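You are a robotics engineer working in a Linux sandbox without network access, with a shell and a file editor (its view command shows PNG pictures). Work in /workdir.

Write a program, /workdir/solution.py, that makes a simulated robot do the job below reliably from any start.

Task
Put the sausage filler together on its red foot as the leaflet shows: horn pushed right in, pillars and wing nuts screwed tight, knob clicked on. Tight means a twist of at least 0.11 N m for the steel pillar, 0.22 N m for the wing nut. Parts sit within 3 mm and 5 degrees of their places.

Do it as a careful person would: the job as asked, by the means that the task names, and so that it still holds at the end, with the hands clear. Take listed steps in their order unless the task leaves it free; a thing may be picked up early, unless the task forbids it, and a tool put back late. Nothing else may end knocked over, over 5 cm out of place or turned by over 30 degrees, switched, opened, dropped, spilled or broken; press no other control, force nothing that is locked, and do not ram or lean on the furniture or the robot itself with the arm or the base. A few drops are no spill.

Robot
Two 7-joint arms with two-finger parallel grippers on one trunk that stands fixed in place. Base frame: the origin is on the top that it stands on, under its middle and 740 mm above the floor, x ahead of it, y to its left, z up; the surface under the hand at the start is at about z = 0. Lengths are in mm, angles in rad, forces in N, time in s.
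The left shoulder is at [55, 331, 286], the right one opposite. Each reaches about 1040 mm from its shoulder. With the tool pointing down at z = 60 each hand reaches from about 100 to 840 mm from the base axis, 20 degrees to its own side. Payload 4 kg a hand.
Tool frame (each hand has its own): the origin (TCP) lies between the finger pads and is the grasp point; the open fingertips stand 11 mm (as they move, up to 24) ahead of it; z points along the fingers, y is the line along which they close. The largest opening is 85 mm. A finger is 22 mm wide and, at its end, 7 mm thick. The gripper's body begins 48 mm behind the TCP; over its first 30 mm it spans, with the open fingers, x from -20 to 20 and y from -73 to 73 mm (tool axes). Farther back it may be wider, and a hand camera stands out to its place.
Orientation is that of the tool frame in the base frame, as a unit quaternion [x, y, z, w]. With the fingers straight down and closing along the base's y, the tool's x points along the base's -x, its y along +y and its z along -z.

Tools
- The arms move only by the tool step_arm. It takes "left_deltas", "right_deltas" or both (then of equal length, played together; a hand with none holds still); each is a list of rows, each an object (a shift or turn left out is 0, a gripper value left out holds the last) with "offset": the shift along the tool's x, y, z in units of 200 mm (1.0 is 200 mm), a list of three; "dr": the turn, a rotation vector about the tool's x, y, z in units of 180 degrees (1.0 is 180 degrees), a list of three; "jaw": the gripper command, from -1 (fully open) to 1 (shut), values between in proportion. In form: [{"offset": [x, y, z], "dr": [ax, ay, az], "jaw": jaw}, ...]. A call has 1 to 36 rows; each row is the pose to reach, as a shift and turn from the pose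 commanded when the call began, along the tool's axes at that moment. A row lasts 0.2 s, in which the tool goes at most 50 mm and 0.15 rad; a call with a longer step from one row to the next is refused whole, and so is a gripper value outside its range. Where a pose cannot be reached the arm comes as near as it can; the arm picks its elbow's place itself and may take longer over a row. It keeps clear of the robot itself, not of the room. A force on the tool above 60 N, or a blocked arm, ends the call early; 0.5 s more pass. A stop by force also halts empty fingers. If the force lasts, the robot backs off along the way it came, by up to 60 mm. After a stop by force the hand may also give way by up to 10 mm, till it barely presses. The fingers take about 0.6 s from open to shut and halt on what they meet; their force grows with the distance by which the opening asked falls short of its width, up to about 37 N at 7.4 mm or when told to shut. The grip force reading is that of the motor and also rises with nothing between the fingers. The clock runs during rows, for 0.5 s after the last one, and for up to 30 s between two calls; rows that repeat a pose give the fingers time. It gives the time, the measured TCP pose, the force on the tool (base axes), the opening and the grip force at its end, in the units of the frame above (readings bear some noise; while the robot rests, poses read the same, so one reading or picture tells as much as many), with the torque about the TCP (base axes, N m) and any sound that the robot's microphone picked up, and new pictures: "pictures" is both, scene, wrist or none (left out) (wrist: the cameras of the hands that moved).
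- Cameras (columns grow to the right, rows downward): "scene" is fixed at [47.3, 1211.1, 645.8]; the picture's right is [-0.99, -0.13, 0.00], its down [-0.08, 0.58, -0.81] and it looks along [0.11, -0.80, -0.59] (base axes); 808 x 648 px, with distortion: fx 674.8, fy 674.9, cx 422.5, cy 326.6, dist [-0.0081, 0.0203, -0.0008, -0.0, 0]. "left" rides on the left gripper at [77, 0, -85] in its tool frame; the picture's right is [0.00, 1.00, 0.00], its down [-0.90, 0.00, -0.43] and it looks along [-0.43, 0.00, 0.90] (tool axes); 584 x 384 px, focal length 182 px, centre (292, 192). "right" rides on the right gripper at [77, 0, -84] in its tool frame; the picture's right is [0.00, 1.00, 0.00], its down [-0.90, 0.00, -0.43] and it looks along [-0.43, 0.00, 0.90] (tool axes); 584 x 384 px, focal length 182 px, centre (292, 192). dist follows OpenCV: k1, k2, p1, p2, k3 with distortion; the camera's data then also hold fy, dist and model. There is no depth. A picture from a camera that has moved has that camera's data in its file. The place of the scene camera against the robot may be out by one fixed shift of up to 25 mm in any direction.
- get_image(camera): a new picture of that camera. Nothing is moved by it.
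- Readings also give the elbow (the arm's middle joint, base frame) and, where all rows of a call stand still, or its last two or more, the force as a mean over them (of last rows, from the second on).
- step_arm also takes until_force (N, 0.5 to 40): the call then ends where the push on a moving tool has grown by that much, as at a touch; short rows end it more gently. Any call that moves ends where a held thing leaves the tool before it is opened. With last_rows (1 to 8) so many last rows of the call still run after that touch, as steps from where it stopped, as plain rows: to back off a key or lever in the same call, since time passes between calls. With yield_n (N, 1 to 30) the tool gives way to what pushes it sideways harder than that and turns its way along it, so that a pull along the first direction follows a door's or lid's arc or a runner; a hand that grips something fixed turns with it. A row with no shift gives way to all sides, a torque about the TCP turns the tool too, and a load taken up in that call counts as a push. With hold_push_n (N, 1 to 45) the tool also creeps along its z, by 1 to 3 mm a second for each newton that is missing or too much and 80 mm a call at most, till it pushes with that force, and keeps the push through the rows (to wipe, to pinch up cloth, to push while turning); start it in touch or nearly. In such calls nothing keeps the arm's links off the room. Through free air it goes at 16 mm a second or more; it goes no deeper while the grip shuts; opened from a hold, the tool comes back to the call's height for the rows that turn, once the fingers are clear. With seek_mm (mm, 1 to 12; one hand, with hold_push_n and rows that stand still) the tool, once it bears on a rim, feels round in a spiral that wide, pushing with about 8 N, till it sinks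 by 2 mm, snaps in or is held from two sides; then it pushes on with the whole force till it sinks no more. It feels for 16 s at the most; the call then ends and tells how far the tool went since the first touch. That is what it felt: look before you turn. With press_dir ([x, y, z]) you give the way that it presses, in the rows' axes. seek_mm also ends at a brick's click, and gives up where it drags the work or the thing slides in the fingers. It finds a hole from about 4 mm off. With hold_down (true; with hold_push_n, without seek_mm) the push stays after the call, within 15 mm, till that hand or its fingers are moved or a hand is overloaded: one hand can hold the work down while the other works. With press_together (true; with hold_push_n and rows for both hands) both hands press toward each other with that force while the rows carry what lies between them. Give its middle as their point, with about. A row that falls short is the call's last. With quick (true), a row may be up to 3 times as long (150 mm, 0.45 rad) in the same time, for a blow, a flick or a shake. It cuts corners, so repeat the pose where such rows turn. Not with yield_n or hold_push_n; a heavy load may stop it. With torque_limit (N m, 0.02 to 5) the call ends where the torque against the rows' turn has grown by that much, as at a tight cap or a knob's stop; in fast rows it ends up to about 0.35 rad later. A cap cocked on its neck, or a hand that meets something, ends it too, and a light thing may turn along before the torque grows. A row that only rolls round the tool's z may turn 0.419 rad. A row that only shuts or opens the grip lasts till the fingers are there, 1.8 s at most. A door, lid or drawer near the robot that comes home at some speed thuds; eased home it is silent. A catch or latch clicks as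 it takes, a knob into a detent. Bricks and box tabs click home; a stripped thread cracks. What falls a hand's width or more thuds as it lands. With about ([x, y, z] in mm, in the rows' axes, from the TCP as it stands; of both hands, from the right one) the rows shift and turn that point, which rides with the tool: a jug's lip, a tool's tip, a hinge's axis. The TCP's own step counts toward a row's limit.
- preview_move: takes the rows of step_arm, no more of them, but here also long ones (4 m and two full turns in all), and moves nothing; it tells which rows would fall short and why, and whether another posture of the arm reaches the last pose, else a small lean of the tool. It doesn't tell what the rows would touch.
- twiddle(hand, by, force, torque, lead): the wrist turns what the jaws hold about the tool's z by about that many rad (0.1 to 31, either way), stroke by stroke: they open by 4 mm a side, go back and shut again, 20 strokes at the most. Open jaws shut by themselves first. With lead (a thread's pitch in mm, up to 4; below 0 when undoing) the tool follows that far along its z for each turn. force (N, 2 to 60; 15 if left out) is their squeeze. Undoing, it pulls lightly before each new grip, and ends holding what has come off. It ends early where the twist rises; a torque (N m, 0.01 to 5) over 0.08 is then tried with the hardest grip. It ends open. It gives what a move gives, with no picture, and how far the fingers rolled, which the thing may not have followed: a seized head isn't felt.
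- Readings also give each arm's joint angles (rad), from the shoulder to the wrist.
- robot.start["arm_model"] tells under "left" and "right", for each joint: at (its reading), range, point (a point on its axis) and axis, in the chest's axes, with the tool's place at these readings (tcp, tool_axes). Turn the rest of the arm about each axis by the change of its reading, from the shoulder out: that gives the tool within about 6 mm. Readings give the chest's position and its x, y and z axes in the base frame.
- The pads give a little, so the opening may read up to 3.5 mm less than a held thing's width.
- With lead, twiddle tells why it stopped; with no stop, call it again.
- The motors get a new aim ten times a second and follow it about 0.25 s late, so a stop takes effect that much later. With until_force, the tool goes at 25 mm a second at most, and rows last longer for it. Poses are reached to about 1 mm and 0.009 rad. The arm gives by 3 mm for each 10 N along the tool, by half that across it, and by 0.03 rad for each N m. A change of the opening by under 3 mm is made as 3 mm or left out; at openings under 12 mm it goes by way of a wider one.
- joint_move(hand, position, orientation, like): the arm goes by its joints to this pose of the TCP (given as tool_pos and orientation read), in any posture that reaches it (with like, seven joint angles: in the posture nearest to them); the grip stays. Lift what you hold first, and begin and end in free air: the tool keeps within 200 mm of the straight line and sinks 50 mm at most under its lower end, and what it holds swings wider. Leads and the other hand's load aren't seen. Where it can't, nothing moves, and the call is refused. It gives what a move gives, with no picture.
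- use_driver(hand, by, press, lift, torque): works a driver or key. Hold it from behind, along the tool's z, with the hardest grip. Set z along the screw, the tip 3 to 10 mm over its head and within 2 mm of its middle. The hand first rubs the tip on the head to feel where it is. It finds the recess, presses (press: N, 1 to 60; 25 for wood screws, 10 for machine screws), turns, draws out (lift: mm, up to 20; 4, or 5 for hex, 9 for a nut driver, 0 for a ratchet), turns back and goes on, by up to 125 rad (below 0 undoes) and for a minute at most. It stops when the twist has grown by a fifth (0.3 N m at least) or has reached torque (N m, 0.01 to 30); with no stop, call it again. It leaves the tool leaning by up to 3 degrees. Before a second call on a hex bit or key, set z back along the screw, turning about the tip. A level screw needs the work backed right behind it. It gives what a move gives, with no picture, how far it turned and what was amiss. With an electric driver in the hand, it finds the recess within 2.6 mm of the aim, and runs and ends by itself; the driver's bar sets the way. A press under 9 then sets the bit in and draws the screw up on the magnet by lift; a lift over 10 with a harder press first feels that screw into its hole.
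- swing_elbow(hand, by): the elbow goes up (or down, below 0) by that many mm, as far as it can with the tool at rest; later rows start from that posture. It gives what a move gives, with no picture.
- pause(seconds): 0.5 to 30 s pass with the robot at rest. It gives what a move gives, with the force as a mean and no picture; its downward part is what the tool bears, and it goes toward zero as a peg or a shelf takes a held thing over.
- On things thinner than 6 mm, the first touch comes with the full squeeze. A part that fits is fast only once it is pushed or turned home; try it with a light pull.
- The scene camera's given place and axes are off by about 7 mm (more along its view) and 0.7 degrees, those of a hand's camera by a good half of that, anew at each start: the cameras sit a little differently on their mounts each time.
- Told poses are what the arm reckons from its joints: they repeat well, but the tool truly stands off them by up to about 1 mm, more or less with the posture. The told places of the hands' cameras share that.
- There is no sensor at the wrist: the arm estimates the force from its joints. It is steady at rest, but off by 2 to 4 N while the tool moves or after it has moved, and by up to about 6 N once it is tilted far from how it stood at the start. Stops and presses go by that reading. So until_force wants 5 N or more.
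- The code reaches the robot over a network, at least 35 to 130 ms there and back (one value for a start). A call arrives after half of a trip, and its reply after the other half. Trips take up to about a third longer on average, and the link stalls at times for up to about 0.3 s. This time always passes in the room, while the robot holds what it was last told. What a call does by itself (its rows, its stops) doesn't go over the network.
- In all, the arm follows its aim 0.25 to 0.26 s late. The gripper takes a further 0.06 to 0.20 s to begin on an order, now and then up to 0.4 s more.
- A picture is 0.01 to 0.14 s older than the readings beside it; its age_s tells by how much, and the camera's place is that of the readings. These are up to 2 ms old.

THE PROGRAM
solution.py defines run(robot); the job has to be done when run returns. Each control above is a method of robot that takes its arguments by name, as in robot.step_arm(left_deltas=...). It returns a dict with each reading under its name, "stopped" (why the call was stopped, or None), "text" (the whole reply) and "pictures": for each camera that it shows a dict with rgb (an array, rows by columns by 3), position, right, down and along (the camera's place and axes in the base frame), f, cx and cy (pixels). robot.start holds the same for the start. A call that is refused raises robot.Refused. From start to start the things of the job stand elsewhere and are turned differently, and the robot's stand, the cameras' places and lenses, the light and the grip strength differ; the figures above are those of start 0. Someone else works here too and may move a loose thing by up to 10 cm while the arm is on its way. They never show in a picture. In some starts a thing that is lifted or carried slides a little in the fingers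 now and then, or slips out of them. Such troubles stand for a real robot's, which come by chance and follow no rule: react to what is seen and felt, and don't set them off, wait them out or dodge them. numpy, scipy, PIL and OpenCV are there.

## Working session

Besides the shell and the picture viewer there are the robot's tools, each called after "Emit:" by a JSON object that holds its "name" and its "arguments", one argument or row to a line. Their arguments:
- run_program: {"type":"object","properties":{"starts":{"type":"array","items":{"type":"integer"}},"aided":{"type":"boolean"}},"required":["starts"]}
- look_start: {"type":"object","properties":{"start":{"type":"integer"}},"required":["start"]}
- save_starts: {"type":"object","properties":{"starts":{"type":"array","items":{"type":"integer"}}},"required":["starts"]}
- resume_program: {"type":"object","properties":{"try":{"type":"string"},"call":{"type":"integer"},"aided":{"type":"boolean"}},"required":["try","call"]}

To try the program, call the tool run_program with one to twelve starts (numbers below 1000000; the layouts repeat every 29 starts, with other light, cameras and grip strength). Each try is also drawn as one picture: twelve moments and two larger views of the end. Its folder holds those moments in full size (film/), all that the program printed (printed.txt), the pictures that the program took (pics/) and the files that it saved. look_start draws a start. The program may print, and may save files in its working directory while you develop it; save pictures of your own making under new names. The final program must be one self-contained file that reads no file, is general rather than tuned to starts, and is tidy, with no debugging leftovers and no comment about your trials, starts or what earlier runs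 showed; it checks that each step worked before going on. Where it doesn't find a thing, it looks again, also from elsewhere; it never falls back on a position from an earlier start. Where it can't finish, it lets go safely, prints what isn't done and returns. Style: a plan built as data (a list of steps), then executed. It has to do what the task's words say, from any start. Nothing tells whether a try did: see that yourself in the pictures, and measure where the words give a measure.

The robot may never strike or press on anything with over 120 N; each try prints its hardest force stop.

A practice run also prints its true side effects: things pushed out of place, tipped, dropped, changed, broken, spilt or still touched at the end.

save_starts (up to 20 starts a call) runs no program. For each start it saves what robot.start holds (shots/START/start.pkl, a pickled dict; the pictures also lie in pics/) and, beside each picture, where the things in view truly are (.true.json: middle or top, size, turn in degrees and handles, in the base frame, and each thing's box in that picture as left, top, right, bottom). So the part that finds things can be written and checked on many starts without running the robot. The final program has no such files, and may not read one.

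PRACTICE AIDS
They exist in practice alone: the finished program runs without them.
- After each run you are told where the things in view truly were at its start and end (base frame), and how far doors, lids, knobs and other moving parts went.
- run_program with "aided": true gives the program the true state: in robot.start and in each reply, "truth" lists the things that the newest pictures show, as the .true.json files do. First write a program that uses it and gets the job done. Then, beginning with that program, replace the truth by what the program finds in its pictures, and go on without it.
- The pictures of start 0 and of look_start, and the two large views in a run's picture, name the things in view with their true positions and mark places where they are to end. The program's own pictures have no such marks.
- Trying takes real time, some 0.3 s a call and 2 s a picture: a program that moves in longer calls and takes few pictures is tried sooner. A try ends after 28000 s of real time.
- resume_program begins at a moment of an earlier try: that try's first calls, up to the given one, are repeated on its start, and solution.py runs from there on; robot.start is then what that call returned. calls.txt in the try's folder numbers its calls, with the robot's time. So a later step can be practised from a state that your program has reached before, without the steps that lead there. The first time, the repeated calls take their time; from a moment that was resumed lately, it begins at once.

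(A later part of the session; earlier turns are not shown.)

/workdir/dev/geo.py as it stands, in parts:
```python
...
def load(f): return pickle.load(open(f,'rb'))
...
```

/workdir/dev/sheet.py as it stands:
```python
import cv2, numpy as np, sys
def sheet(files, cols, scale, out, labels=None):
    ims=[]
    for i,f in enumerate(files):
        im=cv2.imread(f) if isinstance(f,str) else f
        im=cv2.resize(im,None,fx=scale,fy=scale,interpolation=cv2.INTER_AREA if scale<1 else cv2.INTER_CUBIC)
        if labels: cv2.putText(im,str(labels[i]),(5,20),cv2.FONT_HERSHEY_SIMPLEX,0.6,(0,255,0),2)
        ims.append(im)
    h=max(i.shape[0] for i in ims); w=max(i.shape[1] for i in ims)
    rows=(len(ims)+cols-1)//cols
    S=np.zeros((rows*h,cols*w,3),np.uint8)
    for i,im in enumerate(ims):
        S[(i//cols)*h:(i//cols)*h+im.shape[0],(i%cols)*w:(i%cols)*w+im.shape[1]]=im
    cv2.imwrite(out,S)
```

```bash
cd /workdir; cat src/00_head.py src/10_geometry.py src/20_parts.py
```

```text
"""Put the sausage filler together on its red foot, in the order of the leaflet.

Lengths are in mm, angles in rad, forces in N; places are in the robot's base frame.
"""
from collections import namedtuple
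from dataclasses import dataclass
from functools import cached_property

import cv2
import numpy as np
from scipy.spatial import ConvexHull
from scipy.spatial.transform import Rotation

PI = np.pi
X, Y, Z = np.eye(3)
# ------------------------------------------------------------------ geometry

def wrap(angle, period=2 * PI):
    return (angle + period / 2) % period - period / 2


def turn(vector):
    return Rotation.from_rotvec(vector).as_matrix()


def turn_of(matrix):
    return Rotation.from_matrix(matrix).as_rotvec()


def heading(yaw):
    return np.array([np.cos(yaw), np.sin(yaw), 0.0])


def bearing(vector):
    return np.arctan2(vector[1], vector[0])


def length(vector):
    return np.linalg.norm(vector, axis=-1)


class Pose(namedtuple("Pose", "p R")):
    """A place p and axes R (as columns)."""

    def __matmul__(self, other):
        return Pose(self.apply(other.p), self.R @ other.R)

    def apply(self, points):
        return np.asarray(points, float) @ self.R.T + self.p

    def inverse(self):
        return Pose(-self.p @ self.R, self.R.T)

    def moved(self, shift):
        return Pose(self.p + shift, self.R)

    def at_height(self, z):
        return self.moved((z - self.p[2]) * Z)

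    def nudged(self, change, about=(0, 0, 0)):
        """Shifted by change[:3], and turned by change[3:] about a point of its own."""
        R = turn(change[3:]) @ self.R
        return Pose(self.apply(about) + change[:3] - R @ about, R)

    @property
    def yaw(self):
        return np.arctan2(-self.R[0, 1], self.R[1, 1])


def upright(x, y, z=0.0, yaw=0.0):
    return Pose(np.array([x, y, z], float), turn(yaw * Z))


def pointing_down(yaw, tilt=0.0):
    """Tool axes whose camera faces along yaw; a tilt swings the fingers to the camera's side."""
    return turn(yaw * Z) @ np.diag([-1.0, 1.0, -1.0]) @ turn(tilt * Y)


class Solid:
    """A convex piece between two polygons, with sample points along its edges."""

    def __init__(self, lower, upper, outlined=True, opaque=True):
        self.corners = np.vstack([lower, upper])
        self.planes = np.unique(ConvexHull(self.corners).equations.round(5), axis=0)
        self.outlined, self.opaque = outlined, opaque

    def edges(self, spacing):
        """Rows of point, direction and the normals of the two faces that meet there."""
        lower, upper = np.split(self.corners, 2)
        pairs = [(lower, np.roll(lower, 1, 0)), (upper, np.roll(upper, 1, 0)), (lower, upper)]
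        for starts, ends in pairs if self.opaque else pairs[1:2]:
            for a, b in zip(starts, ends):
                touching = np.abs(self.planes @ np.append((a + b) / 2, 1)) < 0.01
                faces = self.planes[touching, :3]
                other = faces[np.argmin(faces @ faces[0])]
                normals = (faces[0], other) if self.opaque else (self.top, self.top)
                count = max(1, round(length(b - a) / spacing))
                for t in (np.arange(count) + 0.5) / count:
                    yield np.r_[a + t * (b - a), (b - a) / length(b - a), *normals]

    @property
    def top(self):
        lower, upper = np.split(self.corners, 2)
        axis = upper.mean(0) - lower.mean(0)
        return axis / length(axis)

    def hides(self, points, eye):
        """Which of the points lie behind or inside this piece, as seen from the eye."""
        depth = points @ self.planes[:, :3].T + self.planes[:, 3] + 0.4
        slope = (eye - points) @ self.planes[:, :3].T
        share = -depth / np.where(np.abs(slope) < 1e-9, 1e-9, slope)
        enters = np.where(slope < 0, share, 0).max(1)
        leaves = np.where(slope >= 0, share, 1).min(1)
        return enters < leaves


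def rod(radius, start, end, end_radius=None, sides=32, at=(0, 0), along=Z, **options):
    """A cylinder, cone or prism; along=X lays it down, and at is then (y, z)."""
    angles = 2 * PI * np.arange(sides) / sides
    ring = np.c_[np.cos(angles), np.sin(angles)]
    order = [0, 1, 2] if along is Z else [2, 0, 1]
    ends = [(radius, start), (end_radius or radius, end)]
    return Solid(*[np.c_[r * ring + at, np.full(sides, h)][:, order] for r, h in ends], **options)


def hole(radius, height, **options):
    return rod(radius, height - 1, height, opaque=False, **options)


def box(xs, ys, zs, **options):
    outline = [(xs[0], ys[0]), (xs[1], ys[0]), (xs[1], ys[1]), (xs[0], ys[1])]
    return Solid(*[np.array([(x, y, z) for x, y in outline], float) for z in zs], **options)


class Shape:
    """A thing made of convex pieces."""

    def __init__(self, *solids, spacing=2.5):
        self.solids, self.spacing = solids, spacing

    @cached_property
    def edges(self):
        return np.array([row for solid in self.solids if solid.outlined
                         for row in solid.edges(self.spacing)])

    def hides(self, points, eye):
        return np.any([solid.hides(points, eye) for solid in self.solids if solid.opaque], axis=0)

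    def outline(self, eye):
        """Points and directions of the edges that show from the eye, in the shape's own axes."""
        points, directions, first, second = np.split(self.edges, 4, axis=1)
        facing = [((eye - points) * normal).sum(1) > 0 for normal in (first, second)]
        cosine = (first * second).sum(1)
        sharp = (cosine < 0.8) | (cosine > 0.9999)
        shows = (facing[0] ^ facing[1]) | (sharp & facing[0])
        shows[shows] = ~self.hides(points[shows], eye)
        return points[shows], directions[shows]
# ------------------------------------------------------------------ the kit

STUD_SPAN = 62.0
SOCKET_FACE, SOCKET_HEIGHT = -62.0, 34.0
BOSS_TOP, STUD_TOP, SHOULDER, SPIGOT_TOP = 30.0, 37.5, 54.0, 74.0
BLOCK_TOP, PIN_SPAN = 16.0, 30.0


def wing(side):
    outline = [(7.3, 1.8), (18.8, 8.4), (18.8, 20.5), (12.5, 20.5), (7.3, 10)]
    return Solid(*[np.array([(side * x, y, z) for x, z in outline]) for y in (-1.8, 1.8)])


FOOT = Shape(
    box((-46, 46), (-87.7, 87.7), (0, 9.5)),
    rod(34, 9.5, SHOULDER, outlined=False),
    rod(25.9, SHOULDER, SPIGOT_TOP - 1.3),
    hole(9, SPIGOT_TOP),
    rod(15, SOCKET_FACE, -30, at=(0, SOCKET_HEIGHT), along=X),
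    *[rod(12, 9.5, BOSS_TOP, at=(0, y), outlined=False) for y in (-STUD_SPAN, STUD_SPAN)],
    *[rod(3.8, BOSS_TOP, STUD_TOP, at=(0, y), sides=16) for y in (-STUD_SPAN, STUD_SPAN)],
    *[rod(6, 9.5, 14, at=(x, y), sides=6) for x in (-33, 33) for y in (-75, 75)])
HORN = Shape(rod(5.7, -51, 1.5, 8.2, at=(0, 12.5), along=X),
             rod(14.6, 1.5, 27, sides=6, at=(0, 12.5), along=X),
             rod(9.1, 27, 51, at=(0, 12.5), along=X))
PILLAR = Shape(rod(9.7, 0, 10), rod(7.6, 10, 93), rod(9.9, 93, 123.3, sides=6),
               rod(3.8, 123.3, 144.4, sides=16))
BLOCK = Shape(box((-60, 60), (-30, 30), (0, BLOCK_TOP)))
RING = Shape(rod(30, 0, 8), hole(26.3, 8))
BARREL = Shape(rod(29, 0, 90), hole(26, 90))
PISTON = Shape(rod(25.6, 0, 14), rod(6, 14, 132, sides=16))
CROSSBAR = Shape(box((-78, 78), (-14, 14), (0, 14)), hole(6.6, 14),
                 *[hole(4.5, 14, at=(x, 0), sides=16) for x in (-STUD_SPAN, STUD_SPAN)])
NUT = Shape(rod(9.1, 0, 10), hole(4.2, 10, sides=16), wing(1), wing(-1), spacing=1.5)
BUFFER = Shape(rod(13, 0, 14), hole(7.4, 14))
KNOB = Shape(rod(13, 0, 19), rod(21, 19, 30), rod(21, 30, 33, 18))


def fingertip(opening):
    """How far the fingertips stand ahead of the TCP."""
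    return np.sqrt(57 ** 2 - (opening / 2 - 6.3) ** 2) - 33


def hand_boxes(opening):
    """The hand as boxes (x range, y range, z range) in the tool's axes."""
    half, tip = opening / 2, fingertip(opening)
    finger = [((-11, 11), (half, half + 11), (tip - 38, tip)),
              ((-15, 15), (half - 2, half + 26), (tip - 60, tip - 40)),
              ((-19, 19), (0, 62 + half / 4), (-104, -62)),
              ((-19, 19), (0, half + 31), (-62, tip - 58))]
    mirrored = [(xs, (-ys[1], -ys[0]), zs) for xs, ys, zs in finger]
    return finger + mirrored + [((-20, 20), (-30, 30), (-62, -48)),
                                ((-53, -30), (-15, 15), (-121, -85)),
                                ((-40, 40), (-40, 40), (-260, -100)),
                                ((60, 100), (-15, 15), (-125, -83)),
                                ((30, 82), (-47, 47), (-172, -143)),
                                ((-60, 60), (-60, 60), (-360, -260))]
```

```bash
cd /workdir; cat src/30_vision.py src/40_arm.py
```

```text
# ------------------------------------------------------------------ pictures

LENS_SPREAD = np.array([3, 3, 3, 0.006, 0.006, 0.006])
ON_TABLE = np.array([20, 20, 0, 0, 0, 0.5])
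ROUND_ON_TABLE = np.array([20, 20, 0, 0, 0, 0])

Fit = namedtuple("Fit", "pose support")


class Lens:
    """Where a hand's camera sits: its told mount, and the error of that mount."""

    def __init__(self):
        self.error = np.zeros(6)
        self.sightings = []
        self.mount = self.offset = None

    def note(self, tool, camera):
        """Learn the mount, and the steady offset between told camera places and told tool places."""
        self.sightings.append((tool, camera))
        terms = np.vstack([np.c_[tool.R, np.eye(3)] for tool, _ in self.sightings] + [0.2 * np.eye(6)[3:]])
        gaps = np.concatenate([camera.p - tool.p for tool, camera in self.sightings] + [np.zeros(3)])
        place, self.offset = np.split(np.linalg.lstsq(terms, gaps, rcond=None)[0], 2)
        axes = Rotation.from_matrix([tool.R.T @ camera.R for tool, camera in self.sightings])
        self.mount = Pose(place, axes.mean().as_matrix())


class View:
    """One picture of a hand's camera."""

    def __init__(self, picture, lens, tool, opening):
        axes = np.c_[picture["right"], picture["down"], picture["along"]]
        self.told = Pose(np.array(picture["position"], float), Rotation.from_matrix(axes).as_matrix())
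        self.focal = picture["f"]
        self.centre = np.array([picture["cx"], picture["cy"]]) - 0.5
        self.image = cv2.GaussianBlur(picture["rgb"].astype(np.float32), (0, 0), 0.6)
        self.lens, self.opening = lens, opening
        lens.note(tool, self.told)

    @property
    def tool(self):
        return self.told.moved(-self.lens.offset) @ self.lens.mount.inverse()

    def camera(self, change=0):
        error = self.lens.error + change
        return self.told.moved(-self.lens.offset) @ Pose(error[:3], turn(error[3:]))

    def project(self, points, change=0):
        local = self.camera(change).inverse().apply(points)
        return self.centre + self.focal * local[..., :2] / np.maximum(local[..., 2:], 1)

    def sample(self, image, pixels, how=cv2.INTER_LINEAR):
        """The image's values at rows or grids of pixels; 0 outside it."""
        grid = np.atleast_3d(pixels.T).T.astype(np.float32)
        values = cv2.remap(image, grid, None, how)
        return values if pixels.ndim == 3 else values[0]

    @cached_property
    def fingers(self):
        return Shape(*[box(*np.add(ranges, (-1.2, 1.2))) for ranges in hand_boxes(self.opening)[:9]])

    def shows(self, points):
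        """Which points lie in the picture, and not behind the fingers."""
        pixels = self.project(points)
        inside = np.all((pixels > 3) & (pixels < np.array(self.image.shape[1::-1]) - 4), axis=1)
        to_tool = self.tool.inverse()
        return inside & ~self.fingers.hides(to_tool.apply(points), to_tool.apply(self.camera().p))

    def outline(self, shape, pose, screens=()):
        """The shape's edge points that show here, with their pixels and normals in the picture."""
        eye = self.camera().p
        points, directions = shape.outline(pose.inverse().apply(eye))
        shown = self.shows(pose.apply(points))
        for screen, where in screens:
            shown &= ~screen.hides((where.inverse() @ pose).apply(points), where.inverse().apply(eye))
        points, directions = points[shown], directions[shown]
        pixels = self.project(pose.apply(points))
        along = self.project(pose.apply(points + 0.1 * directions)) - pixels
        return points, pixels, along[:, ::-1] * (1, -1) / (length(along)[:, None] + 1e-9)

    def edges_near(self, pixels, normals, reach):
        """For each pixel, how far along its normal the best edge lies, and how clear it is (0 to 1)."""
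        if not len(pixels):
            return np.zeros(0), np.zeros(0)
        steps = np.arange(-reach - 1, reach + 1.01, 0.5)
        profile = self.sample(self.image, pixels[:, None] + steps[:, None] * normals[:, None], cv2.INTER_CUBIC)
        slope = length(profile[:, 2:] - profile[:, :-2])
        before, here, after, steps = slope[:, :-2], slope[:, 1:-1], slope[:, 2:], steps[2:-2]
        merit = here * (here >= before) * (here >= after) * np.exp(-0.5 * (steps / reach) ** 2)
        best = np.arange(len(pixels)), merit.argmax(1)
        bend = np.minimum(before[best] - 2 * here[best] + after[best], -1e-6)
        offsets = steps[best[1]] + np.clip(0.25 * (before[best] - after[best]) / bend, -0.5, 0.5)
        contrast = (merit[best] > 0) * here[best] / (profile.mean((1, 2)) + 20)
        return offsets, contrast ** 2 / (contrast ** 2 + 0.15 ** 2)


def support(shape, pose, views, screens=()):
    """The share of the shape's outline that lies on edges in the pictures."""
    found = [view.edges_near(*view.outline(shape, pose, screens)[1:], 2) for view in views]
    offsets, clearness = np.hstack(found)
    return (clearness * np.exp(-0.5 * (offsets / 0.7) ** 2)).sum() / (len(offsets) + 10)


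def fit(shape, pose, views, spread, reaches=(6, 4, 2.5, 1.5, 1.5), axes=np.eye(3), about=(0, 0, 0),
        screens=(), lens=None):
    """Lay the shape's outline on the edges in the pictures.

    spread tells how far the pose may be off, along and about the given axes. With a lens, that
    camera's place on the hand is corrected too. Screens are (shape, pose) of things in the way.
    """
    spread = np.r_[spread, LENS_SPREAD * (lens is not None)]
    free = np.flatnonzero(spread)
    drift = np.r_[np.zeros(6), lens.error if lens else np.zeros(6)]

    def changed(change):
        return pose.nudged(np.r_[axes @ change[:3], axes @ change[3:6]], np.asarray(about, float))

    def misses(change):
        where = changed(change)
        return np.concatenate([((view.project(where.apply(points), change[6:]) - aims) * normals).sum(1)
                               for view, points, aims, normals, _ in matches])

    for reach in reaches:
        matches = []
        for view in views:
            points, pixels, normals = view.outline(shape, pose, screens)
            offsets, clearness = view.edges_near(pixels, normals, reach)
            matches.append((view, points, pixels + offsets[:, None] * normals, normals, clearness))
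        clearness = np.concatenate([match[-1] for match in matches])
        miss = misses(np.zeros(12))
        slopes = np.array([(misses(1e-3 * spread * unit) - miss) / 1e-3 for unit in np.eye(12)[free]]).T
        step = np.zeros(len(free))
        for scale in reach * np.array([1, 0.5, 0.3, 0.3]):
            weighted = slopes.T * clearness / (1 + ((miss + slopes @ step) / scale) ** 2)
            step = -np.linalg.solve(weighted @ slopes + np.eye(len(free)),
                                    weighted @ miss + drift[free] / spread[free])
        change = np.zeros(12)
        change[free] = step * spread[free]
        pose, drift = changed(change), drift + change
        if lens:
            lens.error = drift[6:]
    return Fit(pose, support(shape, pose, views, screens))
# ------------------------------------------------------------------ the arms

ROW_SHIFT, ROW_TURN, ROWS_PER_CALL = 45.0, 0.135, 36
WIDEST = 85.0
WRIST_BEHIND = 310.0


class Trouble(Exception):
    """A move or a check that did not work out."""


def line(start, end, shift=ROW_SHIFT):
    """Poses along the straight way from start to end."""
    change = np.r_[end.p - start.p, turn_of(end.R @ start.R.T)]
    count = int(1 + max(length(change[:3]) / shift, length(change[3:]) / ROW_TURN))
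    return [start.nudged(change * (k + 1) / count) for k in range(count)]


class Rig:
    """The robot with its newest readings."""

    def __init__(self, robot):
        self.robot, self.readings = robot, robot.start
        self.arms = [Arm(self, side) for side in ("left", "right")]

    def call(self, control, **arguments):
        try:
            reply = getattr(self.robot, control)(**arguments)
        except self.robot.Refused as refusal:
            raise Trouble(f"{control} was refused: {refusal}") from refusal
        if "left_tool_pos" in reply:
            self.readings = reply
        return reply


class Arm:
    def __init__(self, rig, side):
        self.rig, self.side, self.lens = rig, side, Lens()
        model = rig.readings["arm_model"][side]
        self.shoulder = np.r_[model["point"][0][:2], 0] + rig.readings["chest position"]
        self.roll_sign = np.sign(model["axis"][6][2])
        self.outward = np.sign(self.shoulder[1])

    def reading(self, name):
        return np.array(self.rig.readings[f"{self.side}_{name}"], float)

    @property
    def pose(self):
        return Pose(self.reading("tool_pos"), Rotation.from_quat(self.reading("orientation")).as_matrix())

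    @property
    def opening(self):
        return float(self.reading("width"))

    @property
    def roll(self):
        """The last joint's angle, counted about the base's z; 0 with the camera on the far side."""
        return self.roll_sign * self.reading("joint angles")[6]

    def wrist(self, pose):
        """From the shoulder to the wrist."""
        return pose.p - WRIST_BEHIND * pose.R[:, 2] - self.shoulder

    def roll_at(self, pose):
        return wrap(pose.yaw - bearing(self.wrist(pose)) + PI)

    def arc(self, start, end, roll):
        """Poses round the shoulder from start to end; the tool turns the way that its last joint allows."""
        swing = bearing(self.wrist(end)) - bearing(self.wrist(start))
        spin = wrap(end.yaw - start.yaw)
        spin += 2 * PI * round((self.roll_at(end) - roll + swing - spin) / (2 * PI))
        lean = turn_of(start.R.T @ turn(-spin * Z) @ end.R)
        ends = np.array([(length(d[:2]), bearing(d), d[2]) for d in (start.p - self.shoulder, end.p - self.shoulder)])
        way = length((ends[1] - ends[0]) * (1, ends[:, 0].max(), 1))
        count = int(1 + max(way / ROW_SHIFT, (abs(spin) + length(lean)) / ROW_TURN))
        shares = (np.arange(count) + 1) / count
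        return [Pose(self.shoulder + radius * heading(angle) + height * Z, turn(t * spin * Z) @ start.R @ turn(t * lean))
                for t, (radius, angle, height) in zip(shares, ends[0] + shares[:, None] * (ends[1] - ends[0]))]

    def rows(self, poses, opening=None):
        jaw = {} if opening is None else {"jaw": float(np.clip(1 - 2 * opening / WIDEST, -1, 1))}
        steps = [self.pose.inverse() @ pose for pose in poses]
        return {f"{self.side}_deltas": [
            {"offset": (step.p / 200).tolist(), "dr": (turn_of(step.R) / PI).tolist(), **jaw} for step in steps]}

    def reaches(self, poses):
        """Whether the arm can follow these poses from where it is."""
        every = len(poses) // (ROWS_PER_CALL - 1) + 1
        reply = self.rig.call("preview_move", **self.rows(poses[every - 1:-1:every] + poses[-1:]))
        return "fall short" not in reply["text"]

    def play(self, poses, opening=None, **options):
        for first in range(0, len(poses), ROWS_PER_CALL):
            reply = self.rig.call("step_arm", **self.rows(poses[first:first + ROWS_PER_CALL], opening), **options)
            if reply["stopped"]:
                break
        return reply

    def move(self, goal, shift=ROW_SHIFT, opening=None, **options):
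        return self.play(line(self.pose, goal, shift), opening, **options)

    def grip(self, opening):
        return self.play([self.pose], opening)

    def look(self):
        picture = self.rig.call("get_image", camera=self.side)["pictures"][self.side]
        return View(picture, self.lens, self.pose, self.opening)
```

```bash
cd /workdir; cat dev/spy.py dev/xlib.py dev/x2.py dev/lib.py dev/build.py
```

```text
# ---- dev only ----
import pickle as _pk, time as _tm
class Spy:
    def __init__(s,robot):
        s._r=robot; s.start=robot.start; s.Refused=robot.Refused; s.n=0; s.truth=robot.start.get('truth'); s.log=open('spy.txt','w'); s.t0=_tm.time()
        _pk.dump(robot.start,open('start.pkl','wb'))
    def __getattr__(s,name):
        f=getattr(s._r,name)
        def g(**kw):
            s.n+=1
            try: r=f(**kw)
            except s.Refused as e:
                print(s.n,name,'REFUSED',e,file=s.log,flush=True); raise
            if r.get('truth'): s.truth=r['truth']
            h=kw.get('hand') or kw.get('camera') or ('left' if 'left_deltas' in kw else 'right')
            std=('t:','left_','right_','chest','truth')
            extra=' | '.join(l for l in r['text'].split('\n') if not l.startswith(std) and 'joints allow' not in l)
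            opts={k:(len(v) if k.endswith('deltas') else v) for k,v in kw.items()}
            rd=' '.join(f"{k}={r.get(h+'_'+kk)}" for k,kk in (('p','tool_pos'),('F','ft_force'),('T','wrist_torque'),('w','width'),('g','gripper_force'))) if h+'_tool_pos' in r else ''
            q=r.get(h+'_joint angles')
            print(s.n,r.get('t'),name,opts,rd,f'q7={q[6]}' if q else '',extra,file=s.log,flush=True)
            if r.get('pictures'): _pk.dump(r,open(f'r{s.n:04d}.pkl','wb'))
            return r
        return g
def say(*a):
    print(*a); print('   #',*a,file=_SPY.log,flush=True)
np.set_printoptions(precision=2,suppress=True,linewidth=200)

def true(name,k=0):
    return [t for t in _SPY.truth if name in t['name']][k]
def tp(name,k=0,z=0,dyaw=0):
    t=true(name,k); return upright(*t['centre'][:2],z,np.radians(t['yaw']+dyaw))
def tell(arm,name):
    arm.look(); say('TRUE',[(t['centre'],t['yaw'],t['tilt'],t['foot_top_z']) for t in _SPY.truth if name in t['name']])
def fly(arm,goal,z=270,opening=None):
    s=arm.pose; up=s.at_height(max(z,s.p[2])); over=goal.at_height(max(z,goal.p[2]))
    P=line(s,up)+arm.arc(up,over,arm.roll)+line(over,goal)
    r=arm.play(P,opening); 
    if r['stopped'] or length(arm.pose.p-goal.p)>6: say('FLY short',arm.pose.p-goal.p,r['stopped'])
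def settle(arm,goal,lead=4):
    arm.move(goal.moved(2*lead*Z)); arm.move(goal.moved(lead*Z)); arm.move(goal)
    say('settle err',arm.pose.p-goal.p,turn_of(arm.pose.R@goal.R.T)*1000)
def calibrate(arm,foot):
    views=[]
    az=bearing(foot.p-arm.shoulder)
    fly(arm,Pose(foot.p+190*Z,pointing_down(az+PI-2.3)),opening=85)
    for k in (-2.3,-0.8,0.8,2.3):
        arm.play(arm.arc(arm.pose,Pose(foot.p+150*Z,pointing_down(az+PI+k)),arm.roll)); views.append(arm.look())
    f=fit(FOOT,foot,views,ON_TABLE,reaches=(8,6,4,3,2,1.5,1.5),lens=arm.lens)
    say('foot',f.pose.p,np.degrees(f.pose.yaw),f.support,'lens',arm.lens.error*[1,1,1,1e3,1e3,1e3]); return f.pose
def begin(robot):
    global _SPY
    _SPY=Spy(robot); say('keys',[k for k in robot.start if not k.startswith(('left','right'))]); return Rig(_SPY)

def inhand(arm,shape,held,about,spread=(3,0.3,0.5,0.005,0.05,0.02)):
    v=arm.look(); f=fit(shape,v.tool@held,[v],spread,axes=v.tool.R,about=about,reaches=(4,3,2,1.5,1.5)); h2=v.tool.inverse()@f.pose
    say('held',held.p,'->',h2.p,turn_of(h2.R@held.R.T)*1000,f.support); return h2
def pick(arm,shape,pose,yaw,z,opening,width,spread=ON_TABLE,off=(0,0),shut=0,dz=60):
    G=lambda q: Pose(q.apply((*off,z)),pointing_down(q.yaw+yaw))
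    fly(arm,G(pose).moved(dz*Z),opening=85)
    v=arm.look(); f=fit(shape,pose,[v],spread); say('found',pose.p,'->',f.pose.p,np.degrees(f.pose.yaw),f.support); pose=f.pose
    arm.grip(opening); settle(arm,G(pose)); arm.grip(shut); held=arm.pose.inverse()@pose; say('w',arm.opening)
    held=Pose(held.p-held.apply((*off,z))*Y,held.R)
    return held
def put(arm,name,shape,held,seat,above,about,z=290,force=6,off=(0,0,0),rot=0,look=True):
    fly(arm,(seat.moved((above+25)*Z))@held.inverse(),z=z); tell(arm,name)
    if look: held=inhand(arm,shape,held,about)
    seat=seat.moved(np.array(off,float))
    settle(arm,(seat.moved(above*Z))@held.inverse()); tell(arm,name)
    r=arm.move((seat.moved(-3*Z))@held.inverse(),shift=2,until_force=force); say('DOWN',bool(r['stopped']),(arm.pose@held).p-seat.p,arm.reading('ft_force')); tell(arm,name)
    return held
def screw(arm,torque,force=20):
    for _ in range(4):
        r=arm.rig.call('twiddle',hand=arm.side,by=28,force=force,torque=torque,lead=1.25)
        if r['stopped'] or 'stopped:' in r['text']: break
def resume35(robot):
    rig=begin(robot); L,R=rig.arms; L.look(); L.lens.error=np.array([-5.69,0.97,-2.19,6.73e-3,-5.38e-3,-0.95e-3])
    return rig,L,upright(310.3,69.9,0,-0.003)
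def spin(arm,by,step=0.2,**o):
    n=int(abs(by)/step+0.999); s=arm.pose
    return arm.play([Pose(s.p,s.R@turn(by*(k+1)/n*Z)) for k in range(n)],**o)
def run(robot):
    rig=begin(robot); L,R=rig.arms
    park=lambda a: fly(a,Pose(np.array([250,a.outward*600,420.]),pointing_down(a.outward*PI/2)),z=400)
    park(L)
    for arm,n in ((R,11),(L,14)):
        for k in range(n):
            g=Pose(np.array([310+25*(-1)**k,arm.outward*(60*k-30),330.]),pointing_down(arm.outward*PI/2))
            if k==0: fly(arm,g,z=330)
            else: arm.move(g)
            if length(arm.pose.p-g.p)>5: say('short',k,arm.pose.p-g.p)
            arm.look()
        if arm is R: park(R)
import sys,os,glob,pickle,json
exec(''.join(open(f).read()+'\n' for f in sorted(glob.glob('/workdir/src/*.py'))))
from sheet import sheet
np.set_printoptions(precision=2,suppress=True,linewidth=200)
def draw(v,sh,pose,size=60,zoom=5,centre=None,gamma=0.7,screens=(),extra=()):
    uv=v.outline(sh,pose,screens)[1]
    c=np.round(((uv.min(0)+uv.max(0))/2 if len(uv) else v.project(pose.p)) if centre is None else centre).astype(int); c=np.clip(c,0,[584,384])
    im=cv2.copyMakeBorder(np.clip(v.image[...,::-1],0,255).astype(np.uint8),300,300,300,300,0)[c[1]+300-size:c[1]+300+size,c[0]+300-size:c[0]+300+size]
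    im=cv2.resize((255*(im/255.)**gamma).astype(np.uint8),None,fx=zoom,fy=zoom,interpolation=cv2.INTER_CUBIC)
    for pts,col in [(uv,(0,255,0))]+[(v.outline(s,p)[1],(255,0,255)) for s,p in extra]:
        for u in (pts-c+size+0.5)*zoom-0.5: cv2.circle(im,tuple(int(x) for x in np.round(u*16)),12,col,-1,cv2.LINE_AA,4)
    return im
def run_dir(n): return glob.glob(f'/workdir/runs/{n:03d}_*')[0]
def reply(n,k): return pickle.load(open(f'{run_dir(n)}/r{k:04d}.pkl','rb'))
def crop(n,k,box=(192,100,392,280),zoom=3,gamma=0.7):
    p=list(reply(n,k)['pictures'].values())[0]; im=p['rgb'][box[1]:box[3],box[0]:box[2],::-1]
    im=cv2.resize((255*(im/255.)**gamma).astype(np.uint8),None,fx=zoom,fy=zoom,interpolation=cv2.INTER_CUBIC)
    cv2.putText(im,str(k),(5,20),0,0.6,(0,255,0),2); return im
import sys,glob
# build.py [extra files...]  -> solution.py ; without extras: the clean program
parts=[open(f).read().strip('\n') for f in sorted(glob.glob('/workdir/src/*.py'))]
txt='\n\n\n'.join(parts)+'\n'
for f in sys.argv[1:]: txt+=open(f).read()
open('/workdir/solution.py','w').write(txt)
compile(txt,'solution.py','exec')
```

```bash
cd /workdir; head -8 runs/031_start34/spy.txt | cut -c1-700; echo; grep -n -i "short\|stop" runs/031_start34/spy.txt | cut -c1-600 | head -20; python3 - <<'E'
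import pickle,glob,numpy as np
for s in range(29):
    f=f'/workdir/shots/{s}/start.pkl'
    try: d=pickle.load(open(f,'rb'))
    except Exception as e: print(s,e); continue
    print(s,'L',d['left_tool_pos'],d['left_orientation'],d['left_joint angles'],'\n   R',d['right_tool_pos'],d['right_orientation'],d['right_joint angles'], d['chest position'])
print(d['arm_model'])
print(d.keys())
E
```

```text
   # keys ['stopped', 'text', 't', 'chest position', 'chest axes', 'truth', 'pictures', 'arm_model']
1 1.3 step_arm {'left_deltas': 28} p=[539.1, -57.2, 375.1] F=[0.7, -0.5, -0.4] T=[0.22, 0.25, -0.19] w=85.3 g=0.0 q7=2.461 left hand out of reach, approached as far as the arm can: row 3 (row 3: joint 6 at its end (1 is at the shoulder); short by 25.0 mm and 0.0 rad)
   # FLY short [ 289.1 -657.2  -44.9] None
2 9.6 step_arm {'right_deltas': 36} p=[436.0, -112.5, 328.3] F=[-0.5, -0.7, -0.5] T=[0.14, -0.15, -0.04] w=85.3 g=0.0 q7=-0.49 stops so far: 1, the hardest at 66 N | stopped in row 30 (left hand): the force on the tool passed its limit at 66 N (the readings are from after the stop) (hand on the other arm); the commanded pose is now the measured one
   # FLY short [ 101.  -142.5   -1.7] stopped in row 30 (left hand): the force on the tool passed its limit at 66 N (the readings are from after the stop) (hand on the other arm); the commanded pose is now the measured one
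   # short 0 [ 101.  -142.5   -1.7]
3 None get_image {'camera': 'right'}   taken
4 11.5 step_arm {'right_deltas': 10} p=[405.6, -103.4, 328.7] F=[0.1, -1.5, 1.1] T=[0.34, -0.23, -0.42] w=85.3 g=0.0 q7=-0.229 stops so far: 2, the hardest at 66 N | stopped in row 6 (left hand): the arm was blocked (hand on the other arm); the commanded pose is now the measured one

1:   # keys ['stopped', 'text', 't', 'chest position', 'chest axes', 'truth', 'pictures', 'arm_model']
2:1 1.3 step_arm {'left_deltas': 28} p=[539.1, -57.2, 375.1] F=[0.7, -0.5, -0.4] T=[0.22, 0.25, -0.19] w=85.3 g=0.0 q7=2.461 left hand out of reach, approached as far as the arm can: row 3 (row 3: joint 6 at its end (1 is at the shoulder); short by 25.0 mm and 0.0 rad)
3:   # FLY short [ 289.1 -657.2  -44.9] None
4:2 9.6 step_arm {'right_deltas': 36} p=[436.0, -112.5, 328.3] F=[-0.5, -0.7, -0.5] T=[0.14, -0.15, -0.04] w=85.3 g=0.0 q7=-0.49 stops so far: 1, the hardest at 66 N | stopped in row 30 (left hand): the force on the tool passed its limit at 66 N (the readings are from after the stop) (hand on the other arm); the commanded pose is now the measured one
5:   # FLY short [ 101.  -142.5   -1.7] stopped in row 30 (left hand): the force on the tool passed its limit at 66 N (the readings are from after the stop) (hand on the other arm); the commanded pose is now the measured one
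6:   # short 0 [ 101.  -142.5   -1.7]
8:4 11.5 step_arm {'right_deltas': 10} p=[405.6, -103.4, 328.7] F=[0.1, -1.5, 1.1] T=[0.34, -0.23, -0.42] w=85.3 g=0.0 q7=-0.229 stops so far: 2, the hardest at 66 N | stopped in row 6 (left hand): the arm was blocked (hand on the other arm); the commanded pose is now the measured one
9:   # short 1 [120.6 -73.4  -1.3]
11:6 13.6 step_arm {'right_deltas': 7} p=[333.7, -89.8, 330.0] F=[-0.7, 0.4, 0.0] T=[-0.04, -0.11, -0.11] w=85.3 g=0.0 q7=0.321 stops so far: 2, the hardest at 66 N
13:8 14.7 step_arm {'right_deltas': 2} p=[284.5, -150.2, 330.1] F=[-1.0, 1.0, -0.1] T=[-0.12, 0.01, -0.01] w=85.3 g=0.0 q7=0.368 stops so far: 2, the hardest at 66 N
15:10 15.9 step_arm {'right_deltas': 2} p=[335.9, -209.8, 330.6] F=[-1.5, 0.5, 0.5] T=[-0.14, -0.2, -0.09] w=85.3 g=0.0 q7=0.496 stops so far: 2, the hardest at 66 N
17:12 16.9 step_arm {'right_deltas': 2} p=[284.8, -269.7, 330.0] F=[-0.3, 0.8, -0.1] T=[-0.12, -0.06, 0.0] w=85.3 g=0.1 q7=0.468 stops so far: 2, the hardest at 66 N
19:14 18.0 step_arm {'right_deltas': 2} p=[335.2, -330.1, 329.5] F=[-0.5, -0.3, -0.5] T=[0.13, -0.09, -0.12] w=85.3 g=0.0 q7=0.625 stops so far: 2, the hardest at 66 N
21:16 19.1 step_arm {'right_deltas': 2} p=[284.5, -390.3, 329.5] F=[-1.7, -0.1, 0.2] T=[0.13, -0.09, -0.03] w=85.3 g=0.1 q7=0.665 stops so far: 2, the hardest at 66 N
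23:18 20.5 step_arm {'right_deltas': 2} p=[336.0, -449.7, 330.3] F=[-0.9, 1.0, 0.3] T=[-0.25, -0.12, -0.07] w=85.3 g=0.1 q7=0.93 stops so far: 2, the hardest at 66 N
25:20 21.5 step_arm {'right_deltas': 2} p=[284.2, -509.9, 329.9] F=[-1.4, 1.4, 0.2] T=[-0.11, -0.23, -0.07] w=85.3 g=0.0 q7=1.152 stops so far: 2, the hardest at 66 N
27:22 22.6 step_arm {'right_deltas': 2} p=[336.1, -570.1, 329.3] F=[-0.4, 0.0, -0.1] T=[-0.07, -0.08, -0.07] w=85.3 g=0.0 q7=1.388 stops so far: 2, the hardest at 66 N
29:24 24.6 step_arm {'right_deltas': 6} p=[249.2, -599.2, 419.9] F=[-1.3, -0.2, 1.0] T=[0.05, -0.15, 0.03] w=85.3 g=0.1 q7=1.791 stops so far: 2, the hardest at 66 N
30:25 28.4 step_arm {'left_deltas': 16} p=[334.9, -30.6, 332.5] F=[1.4, 1.0, 0.1] T=[-0.04, 0.23, -0.1] w=77.2 g=0.1 q7=0.709 stops so far: 2, the hardest at 66 N
32:27 29.5 step_arm {'left_deltas': 2} p=[284.6, 29.9, 329.2] F=[0.5, 0.0, -0.5] T=[0.29, -0.01, 0.02] w=77.2 g=0.0 q7=0.675 stops so far: 2, the hardest at 66 N
0 L [62.3, 677.1, 325.8] [0.0, 1.0, 0.0, 0.0] [-1.459, 0.094, 0.122, 1.702, -0.012, 1.347, -1.559] 
   R [375.7, 10.5, 329.2] [0.0, 1.0, 0.0, 0.0] [0.894, 0.368, 0.112, 1.328, -0.04, 1.447, 2.356] [0.0, 0.1, 285.9]
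1 L [467.9, 458.6, 348.7] [0.0, 1.0, 0.0, 0.001] [0.353, 0.36, 0.974, 1.422, -0.295, 1.513, -2.534] 
   R [376.1, -5.1, 309.9] [0.0, 1.0, 0.0, 0.0] [0.787, 0.353, -0.012, 1.415, 0.005, 1.374, 2.342] [0.0, 0.2, 285.8]
2 L [459.2, 25.6, 377.3] [0.001, 1.0, 0.0, 0.0] [0.602, 0.468, -0.086, 1.026, 0.038, 1.649, 2.466] 
   R [409.4, -475.1, 376.6] [0.0, 1.0, 0.0, 0.001] [0.239, 0.173, 0.784, 1.489, -0.124, 1.529, -2.601] [-0.1, -0.1, 285.8]
3 L [170.2, 662.4, 324.1] [0.001, 1.0, 0.0, 0.0] [-1.168, 0.101, 0.096, 1.696, -0.01, 1.344, -1.874] 
   R [375.9, 13.1, 322.4] [0.0, 1.0, 0.0, 0.002] [0.817, 0.377, -0.012, 1.339, 0.007, 1.424, 2.313] [-0.0, -0.2, 285.8]
4 L [205.9, 780.8, 304.6] [-0.001, 1.0, 0.0, 0.0] [-1.019, 0.41, 0.375, 1.367, -0.148, 1.393, -1.751] 
   R [374.1, 38.1, 309.9] [0.0, 1.0, 0.0, 0.0] [0.892, 0.424, 0.047, 1.306, -0.019, 1.412, 2.297] [0.1, 0.0, 285.6]
5 L [542.3, -25.7, 308.0] [0.001, 1.0, -0.001, 0.0] [0.6, 0.749, -0.089, 0.75, 0.058, 1.642, 2.482] 
   R [454.5, -600.0, 271.7] [0.002, 1.0, 0.0, 0.0] [-0.347, 0.442, 0.394, 1.429, -0.173, 1.306, -2.391] [0.0, 0.1, 286.0]
6 L [414.2, 199.9, 330.6] [0.0, 1.0, 0.0, 0.0] [-0.286, 0.244, -0.806, 1.581, 0.178, 1.391, 2.604] 
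   R [446.7, -110.1, 303.2] [0.0, 1.0, 0.0, 0.0] [0.129, 0.393, -0.572, 1.447, 0.213, 1.365, 2.431] [0.0, -0.1, 285.8]
7 L [364.0, 94.7, 353.6] [0.001, 1.0, 0.0, 0.0] [0.382, 0.19, -0.339, 1.508, 0.063, 1.456, 2.419] 
   R [494.8, -432.1, 338.0] [0.0, 1.0, 0.0, 0.001] [0.421, 0.435, 1.033, 1.389, -0.37, 1.522, -2.555] [-0.1, 0.0, 285.9]
8 L [170.4, 662.5, 327.8] [0.001, 1.0, 0.0, -0.001] [-0.862, 0.099, 0.436, 1.695, -0.04, 1.358, -1.833] 
   R [375.4, 32.2, 271.3] [0.001, 1.0, 0.0, 0.001] [0.846, 0.436, -0.01, 1.414, 0.005, 1.292, 2.285] [0.0, 0.1, 285.7]
9 L [410.3, 523.0, 362.0] [0.001, 1.0, 0.0, 0.0] [-0.072, 0.218, 0.564, 1.461, -0.117, 1.496, -2.506] 
   R [370.4, 65.1, 290.9] [0.0, 1.0, 0.0, 0.0] [0.908, 0.478, 0.01, 1.281, -0.005, 1.384, 2.243] [0.1, -0.0, 285.8]
10 L [169.2, 662.3, 327.7] [0.001, 1.0, 0.002, -0.001] [-1.072, 0.096, 0.206, 1.693, -0.017, 1.353, -1.861] 
   R [377.0, 7.8, 349.6] [-0.001, 1.0, 0.0, 0.003] [0.852, 0.361, 0.054, 1.276, -0.016, 1.503, 2.342] [0.2, -0.0, 285.9]
11 L [69.1, 805.6, 270.3] [0.001, 1.0, 0.0, 0.0] [-1.3, 0.436, 0.393, 1.443, -0.169, 1.295, -1.435] 
   R [375.4, 27.2, 301.2] [0.0, 1.0, 0.0, 0.001] [0.874, 0.408, 0.042, 1.356, -0.014, 1.375, 2.309] [-0.0, -0.0, 285.8]
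12 L [417.6, 193.5, 371.9] [0.001, 1.0, 0.001, 0.002] [-0.367, 0.284, -0.986, 1.449, 0.241, 1.534, 2.534] 
   R [505.2, -202.2, 274.5] [0.002, 1.0, -0.001, 0.002] [-0.295, 0.567, -0.965, 1.445, 0.471, 1.37, 2.45] [0.2, -0.0, 285.8]
13 L [541.8, -41.9, 282.4] [0.0, 1.0, -0.001, 0.0] [0.621, 0.777, -0.093, 0.778, 0.065, 1.587, 2.456] 
   R [410.4, -504.2, 306.9] [0.0, 1.0, 0.0, 0.0] [0.077, 0.232, 0.686, 1.639, -0.152, 1.325, -2.508] [-0.0, 0.1, 285.8]
14 L [455.5, -61.3, 377.4] [0.001, 1.0, 0.0, 0.0] [0.737, 0.635, -0.105, 0.742, 0.063, 1.768, 2.334] 
   R [418.0, -467.2, 291.8] [0.0, 1.0, 0.0, 0.0] [0.264, 0.237, 0.799, 1.702, -0.178, 1.276, -2.569] [0.0, -0.1, 285.8]
15 L [542.7, -23.9, 303.1] [0.001, 1.0, 0.0, 0.0] [0.599, 0.745, -0.086, 0.773, 0.058, 1.623, 2.484] 
   R [472.4, -591.5, 299.2] [0.001, 1.0, -0.001, 0.002] [-0.192, 0.471, 0.614, 1.335, -0.271, 1.412, -2.347] [-0.0, 0.0, 285.9]
16 L [543.2, -20.8, 290.0] [0.0, 1.0, -0.001, 0.0] [0.595, 0.738, -0.077, 0.827, 0.052, 1.576, 2.489] 
   R [437.3, -611.8, 278.4] [0.0, 1.0, 0.0, 0.0] [-0.4, 0.419, 0.372, 1.438, -0.154, 1.312, -2.361] [-0.0, -0.2, 285.9]
17 L [435.1, 451.7, 354.1] [0.001, 1.0, 0.0, 0.0] [-0.009, 0.195, 0.389, 1.497, -0.075, 1.461, -2.742] 
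   R [373.9, 44.0, 308.2] [0.0, 1.0, 0.0, 0.0] [0.873, 0.436, 0.005, 1.293, -0.002, 1.412, 2.272] [-0.0, 0.0, 285.9]
18 L [460.0, -3.8, 378.4] [0.001, 1.0, 0.0, 0.001] [0.562, 0.534, -0.274, 0.93, 0.14, 1.691, 2.361] 
   R [456.7, -374.7, 328.8] [0.0, 1.0, 0.0, 0.001] [0.649, 0.298, 1.035, 1.567, -0.26, 1.421, -2.737] [-0.0, -0.0, 285.9]
19 L [368.6, -73.4, 353.8] [0.001, 1.0, 0.001, 0.0] [0.904, 0.478, -0.019, 1.079, 0.009, 1.585, 2.22] 
   R [414.2, -628.4, 276.1] [0.0, 1.0, 0.0, 0.0] [-0.571, 0.393, 0.194, 1.468, -0.077, 1.286, -2.37] [0.0, 0.1, 285.8]
20 L [430.5, 469.2, 319.4] [0.001, 1.0, 0.0, 0.0] [0.087, 0.225, 0.572, 1.592, -0.124, 1.361, -2.641] 
   R [376.0, -22.5, 328.3] [0.001, 1.0, 0.0, 0.0] [0.724, 0.316, -0.065, 1.408, 0.021, 1.417, 2.353] [0.0, 0.0, 285.9]
21 L [488.2, 238.8, 310.3] [0.001, 1.0, 0.0, 0.0] [-0.265, 0.396, -0.702, 1.45, 0.257, 1.388, 2.698] 
   R [443.3, -122.5, 323.8] [0.001, 1.0, 0.0, -0.001] [0.045, 0.379, -0.661, 1.421, 0.23, 1.422, 2.431] [-0.1, -0.0, 285.8]
22 L [167.1, 662.1, 338.1] [0.001, 1.0, 0.0, 0.0] [-0.951, 0.089, 0.347, 1.669, -0.031, 1.388, -1.838] 
   R [369.2, 72.0, 339.2] [0.0, 1.0, 0.0, 0.0] [0.918, 0.476, 0.009, 1.129, -0.005, 1.536, 2.232] [-0.0, -0.2, 285.8]
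23 L [454.9, -66.0, 373.7] [0.0, 1.0, 0.0, 0.0] [0.75, 0.641, -0.087, 0.742, 0.054, 1.761, 2.33] 
   R [450.9, -613.9, 276.8] [0.001, 1.0, 0.0, 0.0] [-0.387, 0.449, 0.38, 1.4, -0.168, 1.325, -2.368] [-0.1, 0.1, 285.7]
24 L [400.5, 467.8, 300.3] [0.0, 1.0, 0.0, 0.0] [-0.098, 0.157, 0.344, 1.717, -0.056, 1.278, -2.688] 
   R [375.3, 23.9, 287.3] [0.0, 1.0, 0.0, 0.0] [0.848, 0.412, 0.012, 1.398, -0.005, 1.332, 2.306] [-0.2, -0.1, 285.7]
25 L [457.4, 47.1, 368.3] [0.0, 1.0, 0.0, 0.001] [0.497, 0.436, -0.209, 1.114, 0.089, 1.6, 2.457] 
   R [436.9, -323.4, 332.1] [0.0, 1.0, 0.0, 0.001] [-0.918, 0.586, -1.562, 1.573, 0.586, 1.564, 2.494] [0.1, -0.1, 285.6]
26 L [469.1, 490.3, 338.9] [0.0, 1.0, 0.0, -0.001] [0.209, 0.377, 0.878, 1.407, -0.288, 1.492, -2.485] 
   R [370.5, 65.8, 320.3] [0.0, 1.0, 0.0, 0.0] [0.906, 0.469, 0.003, 1.201, -0.002, 1.471, 2.239] [0.0, 0.0, 285.9]
27 L [543.3, -11.5, 285.2] [0.0, 1.0, 0.0, 0.0] [0.586, 0.723, -0.065, 0.874, 0.042, 1.546, 2.506] 
   R [401.2, -502.2, 335.9] [0.0, 1.0, 0.0, 0.0] [0.068, 0.188, 0.663, 1.59, -0.117, 1.403, -2.534] [-0.1, -0.2, 285.8]
28 L [542.5, -24.3, 297.0] [0.0, 1.0, -0.001, 0.0] [0.599, 0.745, -0.086, 0.794, 0.056, 1.604, 2.482] 
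   R [498.1, -518.0, 296.6] [0.0, 1.0, 0.0, 0.0] [0.045, 0.466, 0.726, 1.384, -0.307, 1.405, -2.464] [-0.0, -0.1, 285.8]
{'left': {'at': [0.59865, 0.74456, -0.085, 0.79412, 0.0562, 1.60326, 2.48203], 'range': [[-3.05433, 3.05433], [-2.19911, 2.19911], [-3.05433, 3.05433], [0.03491, 2.53073], [-3.05433, 3.05433], [-2.04204, 2.04204], [-3.05433, 3.05433]], 'point': [[60.0, 330.0, -128.3], [63.0, 334.4, 0.0], [184.4, 259.4, 154.7], [298.3, 174.0, 309.8], [459.0, 41.4, 317.2], [542.6, -23.6, 320.8], [542.6, -24.0, 153.4]], 'axis': [[0.0, 0.0, -1.0], [0.5635, 0.8261, 0.0], [0.5598, -0.3818, 0.7354], [0.613, 0.788, -0.0575], [0.79, -0.6121, 0.0339], [0.6125, 0.7905, -0.0014], [0.0003, -0.002, -1.0]], 'slides': [False, False, False, False, False, False, False], 'tcp': [542.6, -24.3, 11.3], 'tool_axes': [[-1.0, -0.0003, -0.0003], [-0.0003, 1.0, -0.002], [0.0003, -0.002, -1.0]]}, 'right': {'at': [0.04503, 0.46635, 0.72641, 1.38405, -0.30683, 1.40534, -2.46388], 'range': [[-3.05433, 3.05433], [-2.19911, 2.19911], [-3.05433, 3.05433], [0.03491, 2.53073], [-3.05433, 3.05433], [-2.04204, 2.04204], [-3.05433, 3.05433]], 'point': [[60.0, -330.0, -128.3], [60.2, -335.4, 0.0], [155.0, -337.5, 188.0], [253.1, -328.3, 374.0], [416.8, -452.3, 337.8], [498.3, -517.7, 320.4], [498.3, -517.7, 152.9]], 'axis': [[0.0, 0.0, 1.0], [-0.0451, 0.999, 0.0], [-0.4492, -0.0203, -0.8932], [0.559, 0.7735, -0.2986], [-0.7683, 0.6187, 0.1644], [0.6271, 0.7789, -0.0007], [0.0002, 0.0007, 1.0]], 'slides': [False, False, False, False, False, False, False], 'tcp': [498.3, -517.8, 10.9], 'tool_axes': [[-1.0, 0.0002, 0.0002], [0.0002, 1.0, -0.0007], [-0.0002, -0.0007, -1.0]]}}
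dict_keys(['stopped', 'text', 't', 'left_tool_pos', 'left_orientation', 'left_ft_force', 'left_wrist_torque', 'left_width', 'left_gripper_force', 'left_joint angles', 'left_elbow', 'right_tool_pos', 'right_orientation', 'right_ft_force', 'right_wrist_torque', 'right_width', 'right_gripper_force', 'right_joint angles', 'right_elbow', 'chest position', 'chest axes', 'pictures', 'arm_model'])
```

```bash
cd /workdir
cat dev/sheet.py; cd dev; python3 - <<'E'
from lib import *
d='/workdir/runs/030_start29'
fs=sorted(glob.glob(d+'/r*.pkl'))
ims=[]
for f in fs:
    r=pickle.load(open(f,'rb')); p=list(r['pictures'].values())[0]; ims.append(p['rgb'][...,::-1])
print(len(ims)); print(r.keys()); 
for t in r['truth']: print(t)
sel=[ims[i] for i in (0,3,6,9,11,14,16,18,21)]
cv2.imwrite('out/a.png',np.vstack([np.hstack(sel[i:i+3]) for i in (0,3,6)]))
E
```

```text
import cv2, numpy as np, sys
def sheet(files, cols, scale, out, labels=None):
    ims=[]
    for i,f in enumerate(files):
        im=cv2.imread(f) if isinstance(f,str) else f
        im=cv2.resize(im,None,fx=scale,fy=scale,interpolation=cv2.INTER_AREA if scale<1 else cv2.INTER_CUBIC)
        if labels: cv2.putText(im,str(labels[i]),(5,20),cv2.FONT_HERSHEY_SIMPLEX,0.6,(0,255,0),2)
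        ims.append(im)
    h=max(i.shape[0] for i in ims); w=max(i.shape[1] for i in ims)
    rows=(len(ims)+cols-1)//cols
    S=np.zeros((rows*h,cols*w,3),np.uint8)
    for i,im in enumerate(ims):
        S[(i//cols)*h:(i//cols)*h+im.shape[0],(i%cols)*w:(i%cols)*w+im.shape[1]]=im
    cv2.imwrite(out,S)
25
dict_keys(['stopped', 'text', 'taken', 'truth', 'pictures'])
{'name': 'orange seal ring', 'centre': [115.0, 222.0, 4.0], 'size': [60.0, 60.0, 8.0], 'yaw': 111.0, 'tilt': 0, 'foot_top_z': [0.0, 8.0]}
{'name': 'steel barrel', 'centre': [213.0, 356.0, 45.0], 'size': [58.0, 58.0, 90.0], 'yaw': -95.0, 'tilt': 0, 'foot_top_z': [0.0, 90.0]}
{'name': 'white piston', 'centre': [280.0, 203.0, 66.0], 'size': [51.0, 51.0, 132.0], 'yaw': 38.0, 'tilt': 0, 'foot_top_z': [0.0, 132.0]}
{'name': 'red crossbar', 'centre': [429.0, 511.0, 7.0], 'size': [156.0, 28.0, 14.0], 'yaw': 95.0, 'tilt': 0, 'foot_top_z': [0.0, 14.0]}
{'name': 'rubber buffer', 'centre': [421.0, 165.0, 7.0], 'size': [26.0, 26.0, 14.0], 'yaw': 131.0, 'tilt': 0, 'foot_top_z': [0.0, 14.0]}
{'name': 'white filling horn', 'centre': [266.0, 751.0, 13.0], 'size': [29.0, 25.0, 102.0], 'yaw': -110.0, 'tilt': 90, 'foot_top_z': [0.0, 25.0]}
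{'name': 'steel pillar', 'centre': [285.0, 622.0, 88.0], 'size': [19.0, 20.0, 144.0], 'yaw': -77.0, 'tilt': 0, 'foot_top_z': [16.0, 161.0]}
{'name': 'steel pillar', 'centre': [344.0, 636.0, 88.0], 'size': [19.0, 20.0, 144.0], 'yaw': -77.0, 'tilt': 0, 'foot_top_z': [16.0, 161.0]}
{'name': 'wing nut', 'centre': [96.0, 805.0, 11.0], 'size': [38.0, 18.0, 21.0], 'yaw': 90.0, 'tilt': 0, 'foot_top_z': [0.0, 21.0]}
{'name': 'wing nut', 'centre': [174.0, 720.0, 11.0], 'size': [38.0, 18.0, 21.0], 'yaw': -165.0, 'tilt': 0, 'foot_top_z': [0.0, 21.0]}
{'name': 'wooden push knob', 'centre': [375.0, 313.0, 17.0], 'size': [42.0, 42.0, 33.0], 'yaw': 147.0, 'tilt': 0, 'foot_top_z': [0.0, 33.0]}
{'name': 'white back panel', 'centre': [332.0, 925.0, 112.0], 'size': [189.0, 4.0, 200.0], 'yaw': 90.0, 'tilt': 1, 'foot_top_z': [12.0, 212.0]}
{'name': 'clear front panel', 'centre': [372.0, 925.0, 112.0], 'size': [189.0, 4.0, 200.0], 'yaw': 90.0, 'tilt': 1, 'foot_top_z': [12.0, 212.0]}
{'name': 'notched end panel', 'centre': [412.0, 925.0, 112.0], 'size': [129.0, 4.0, 200.0], 'yaw': 90.0, 'tilt': 1, 'foot_top_z': [12.0, 212.0]}
{'name': 'notched end panel', 'centre': [452.0, 925.0, 112.0], 'size': [129.0, 4.0, 200.0], 'yaw': 90.0, 'tilt': 1, 'foot_top_z': [12.0, 212.0]}
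{'name': 'pillar block', 'centre': [314.0, 629.0, 13.0], 'size': [120.0, 60.0, 25.0], 'yaw': 13.0, 'tilt': 0, 'foot_top_z': [0.0, 25.0]}
```

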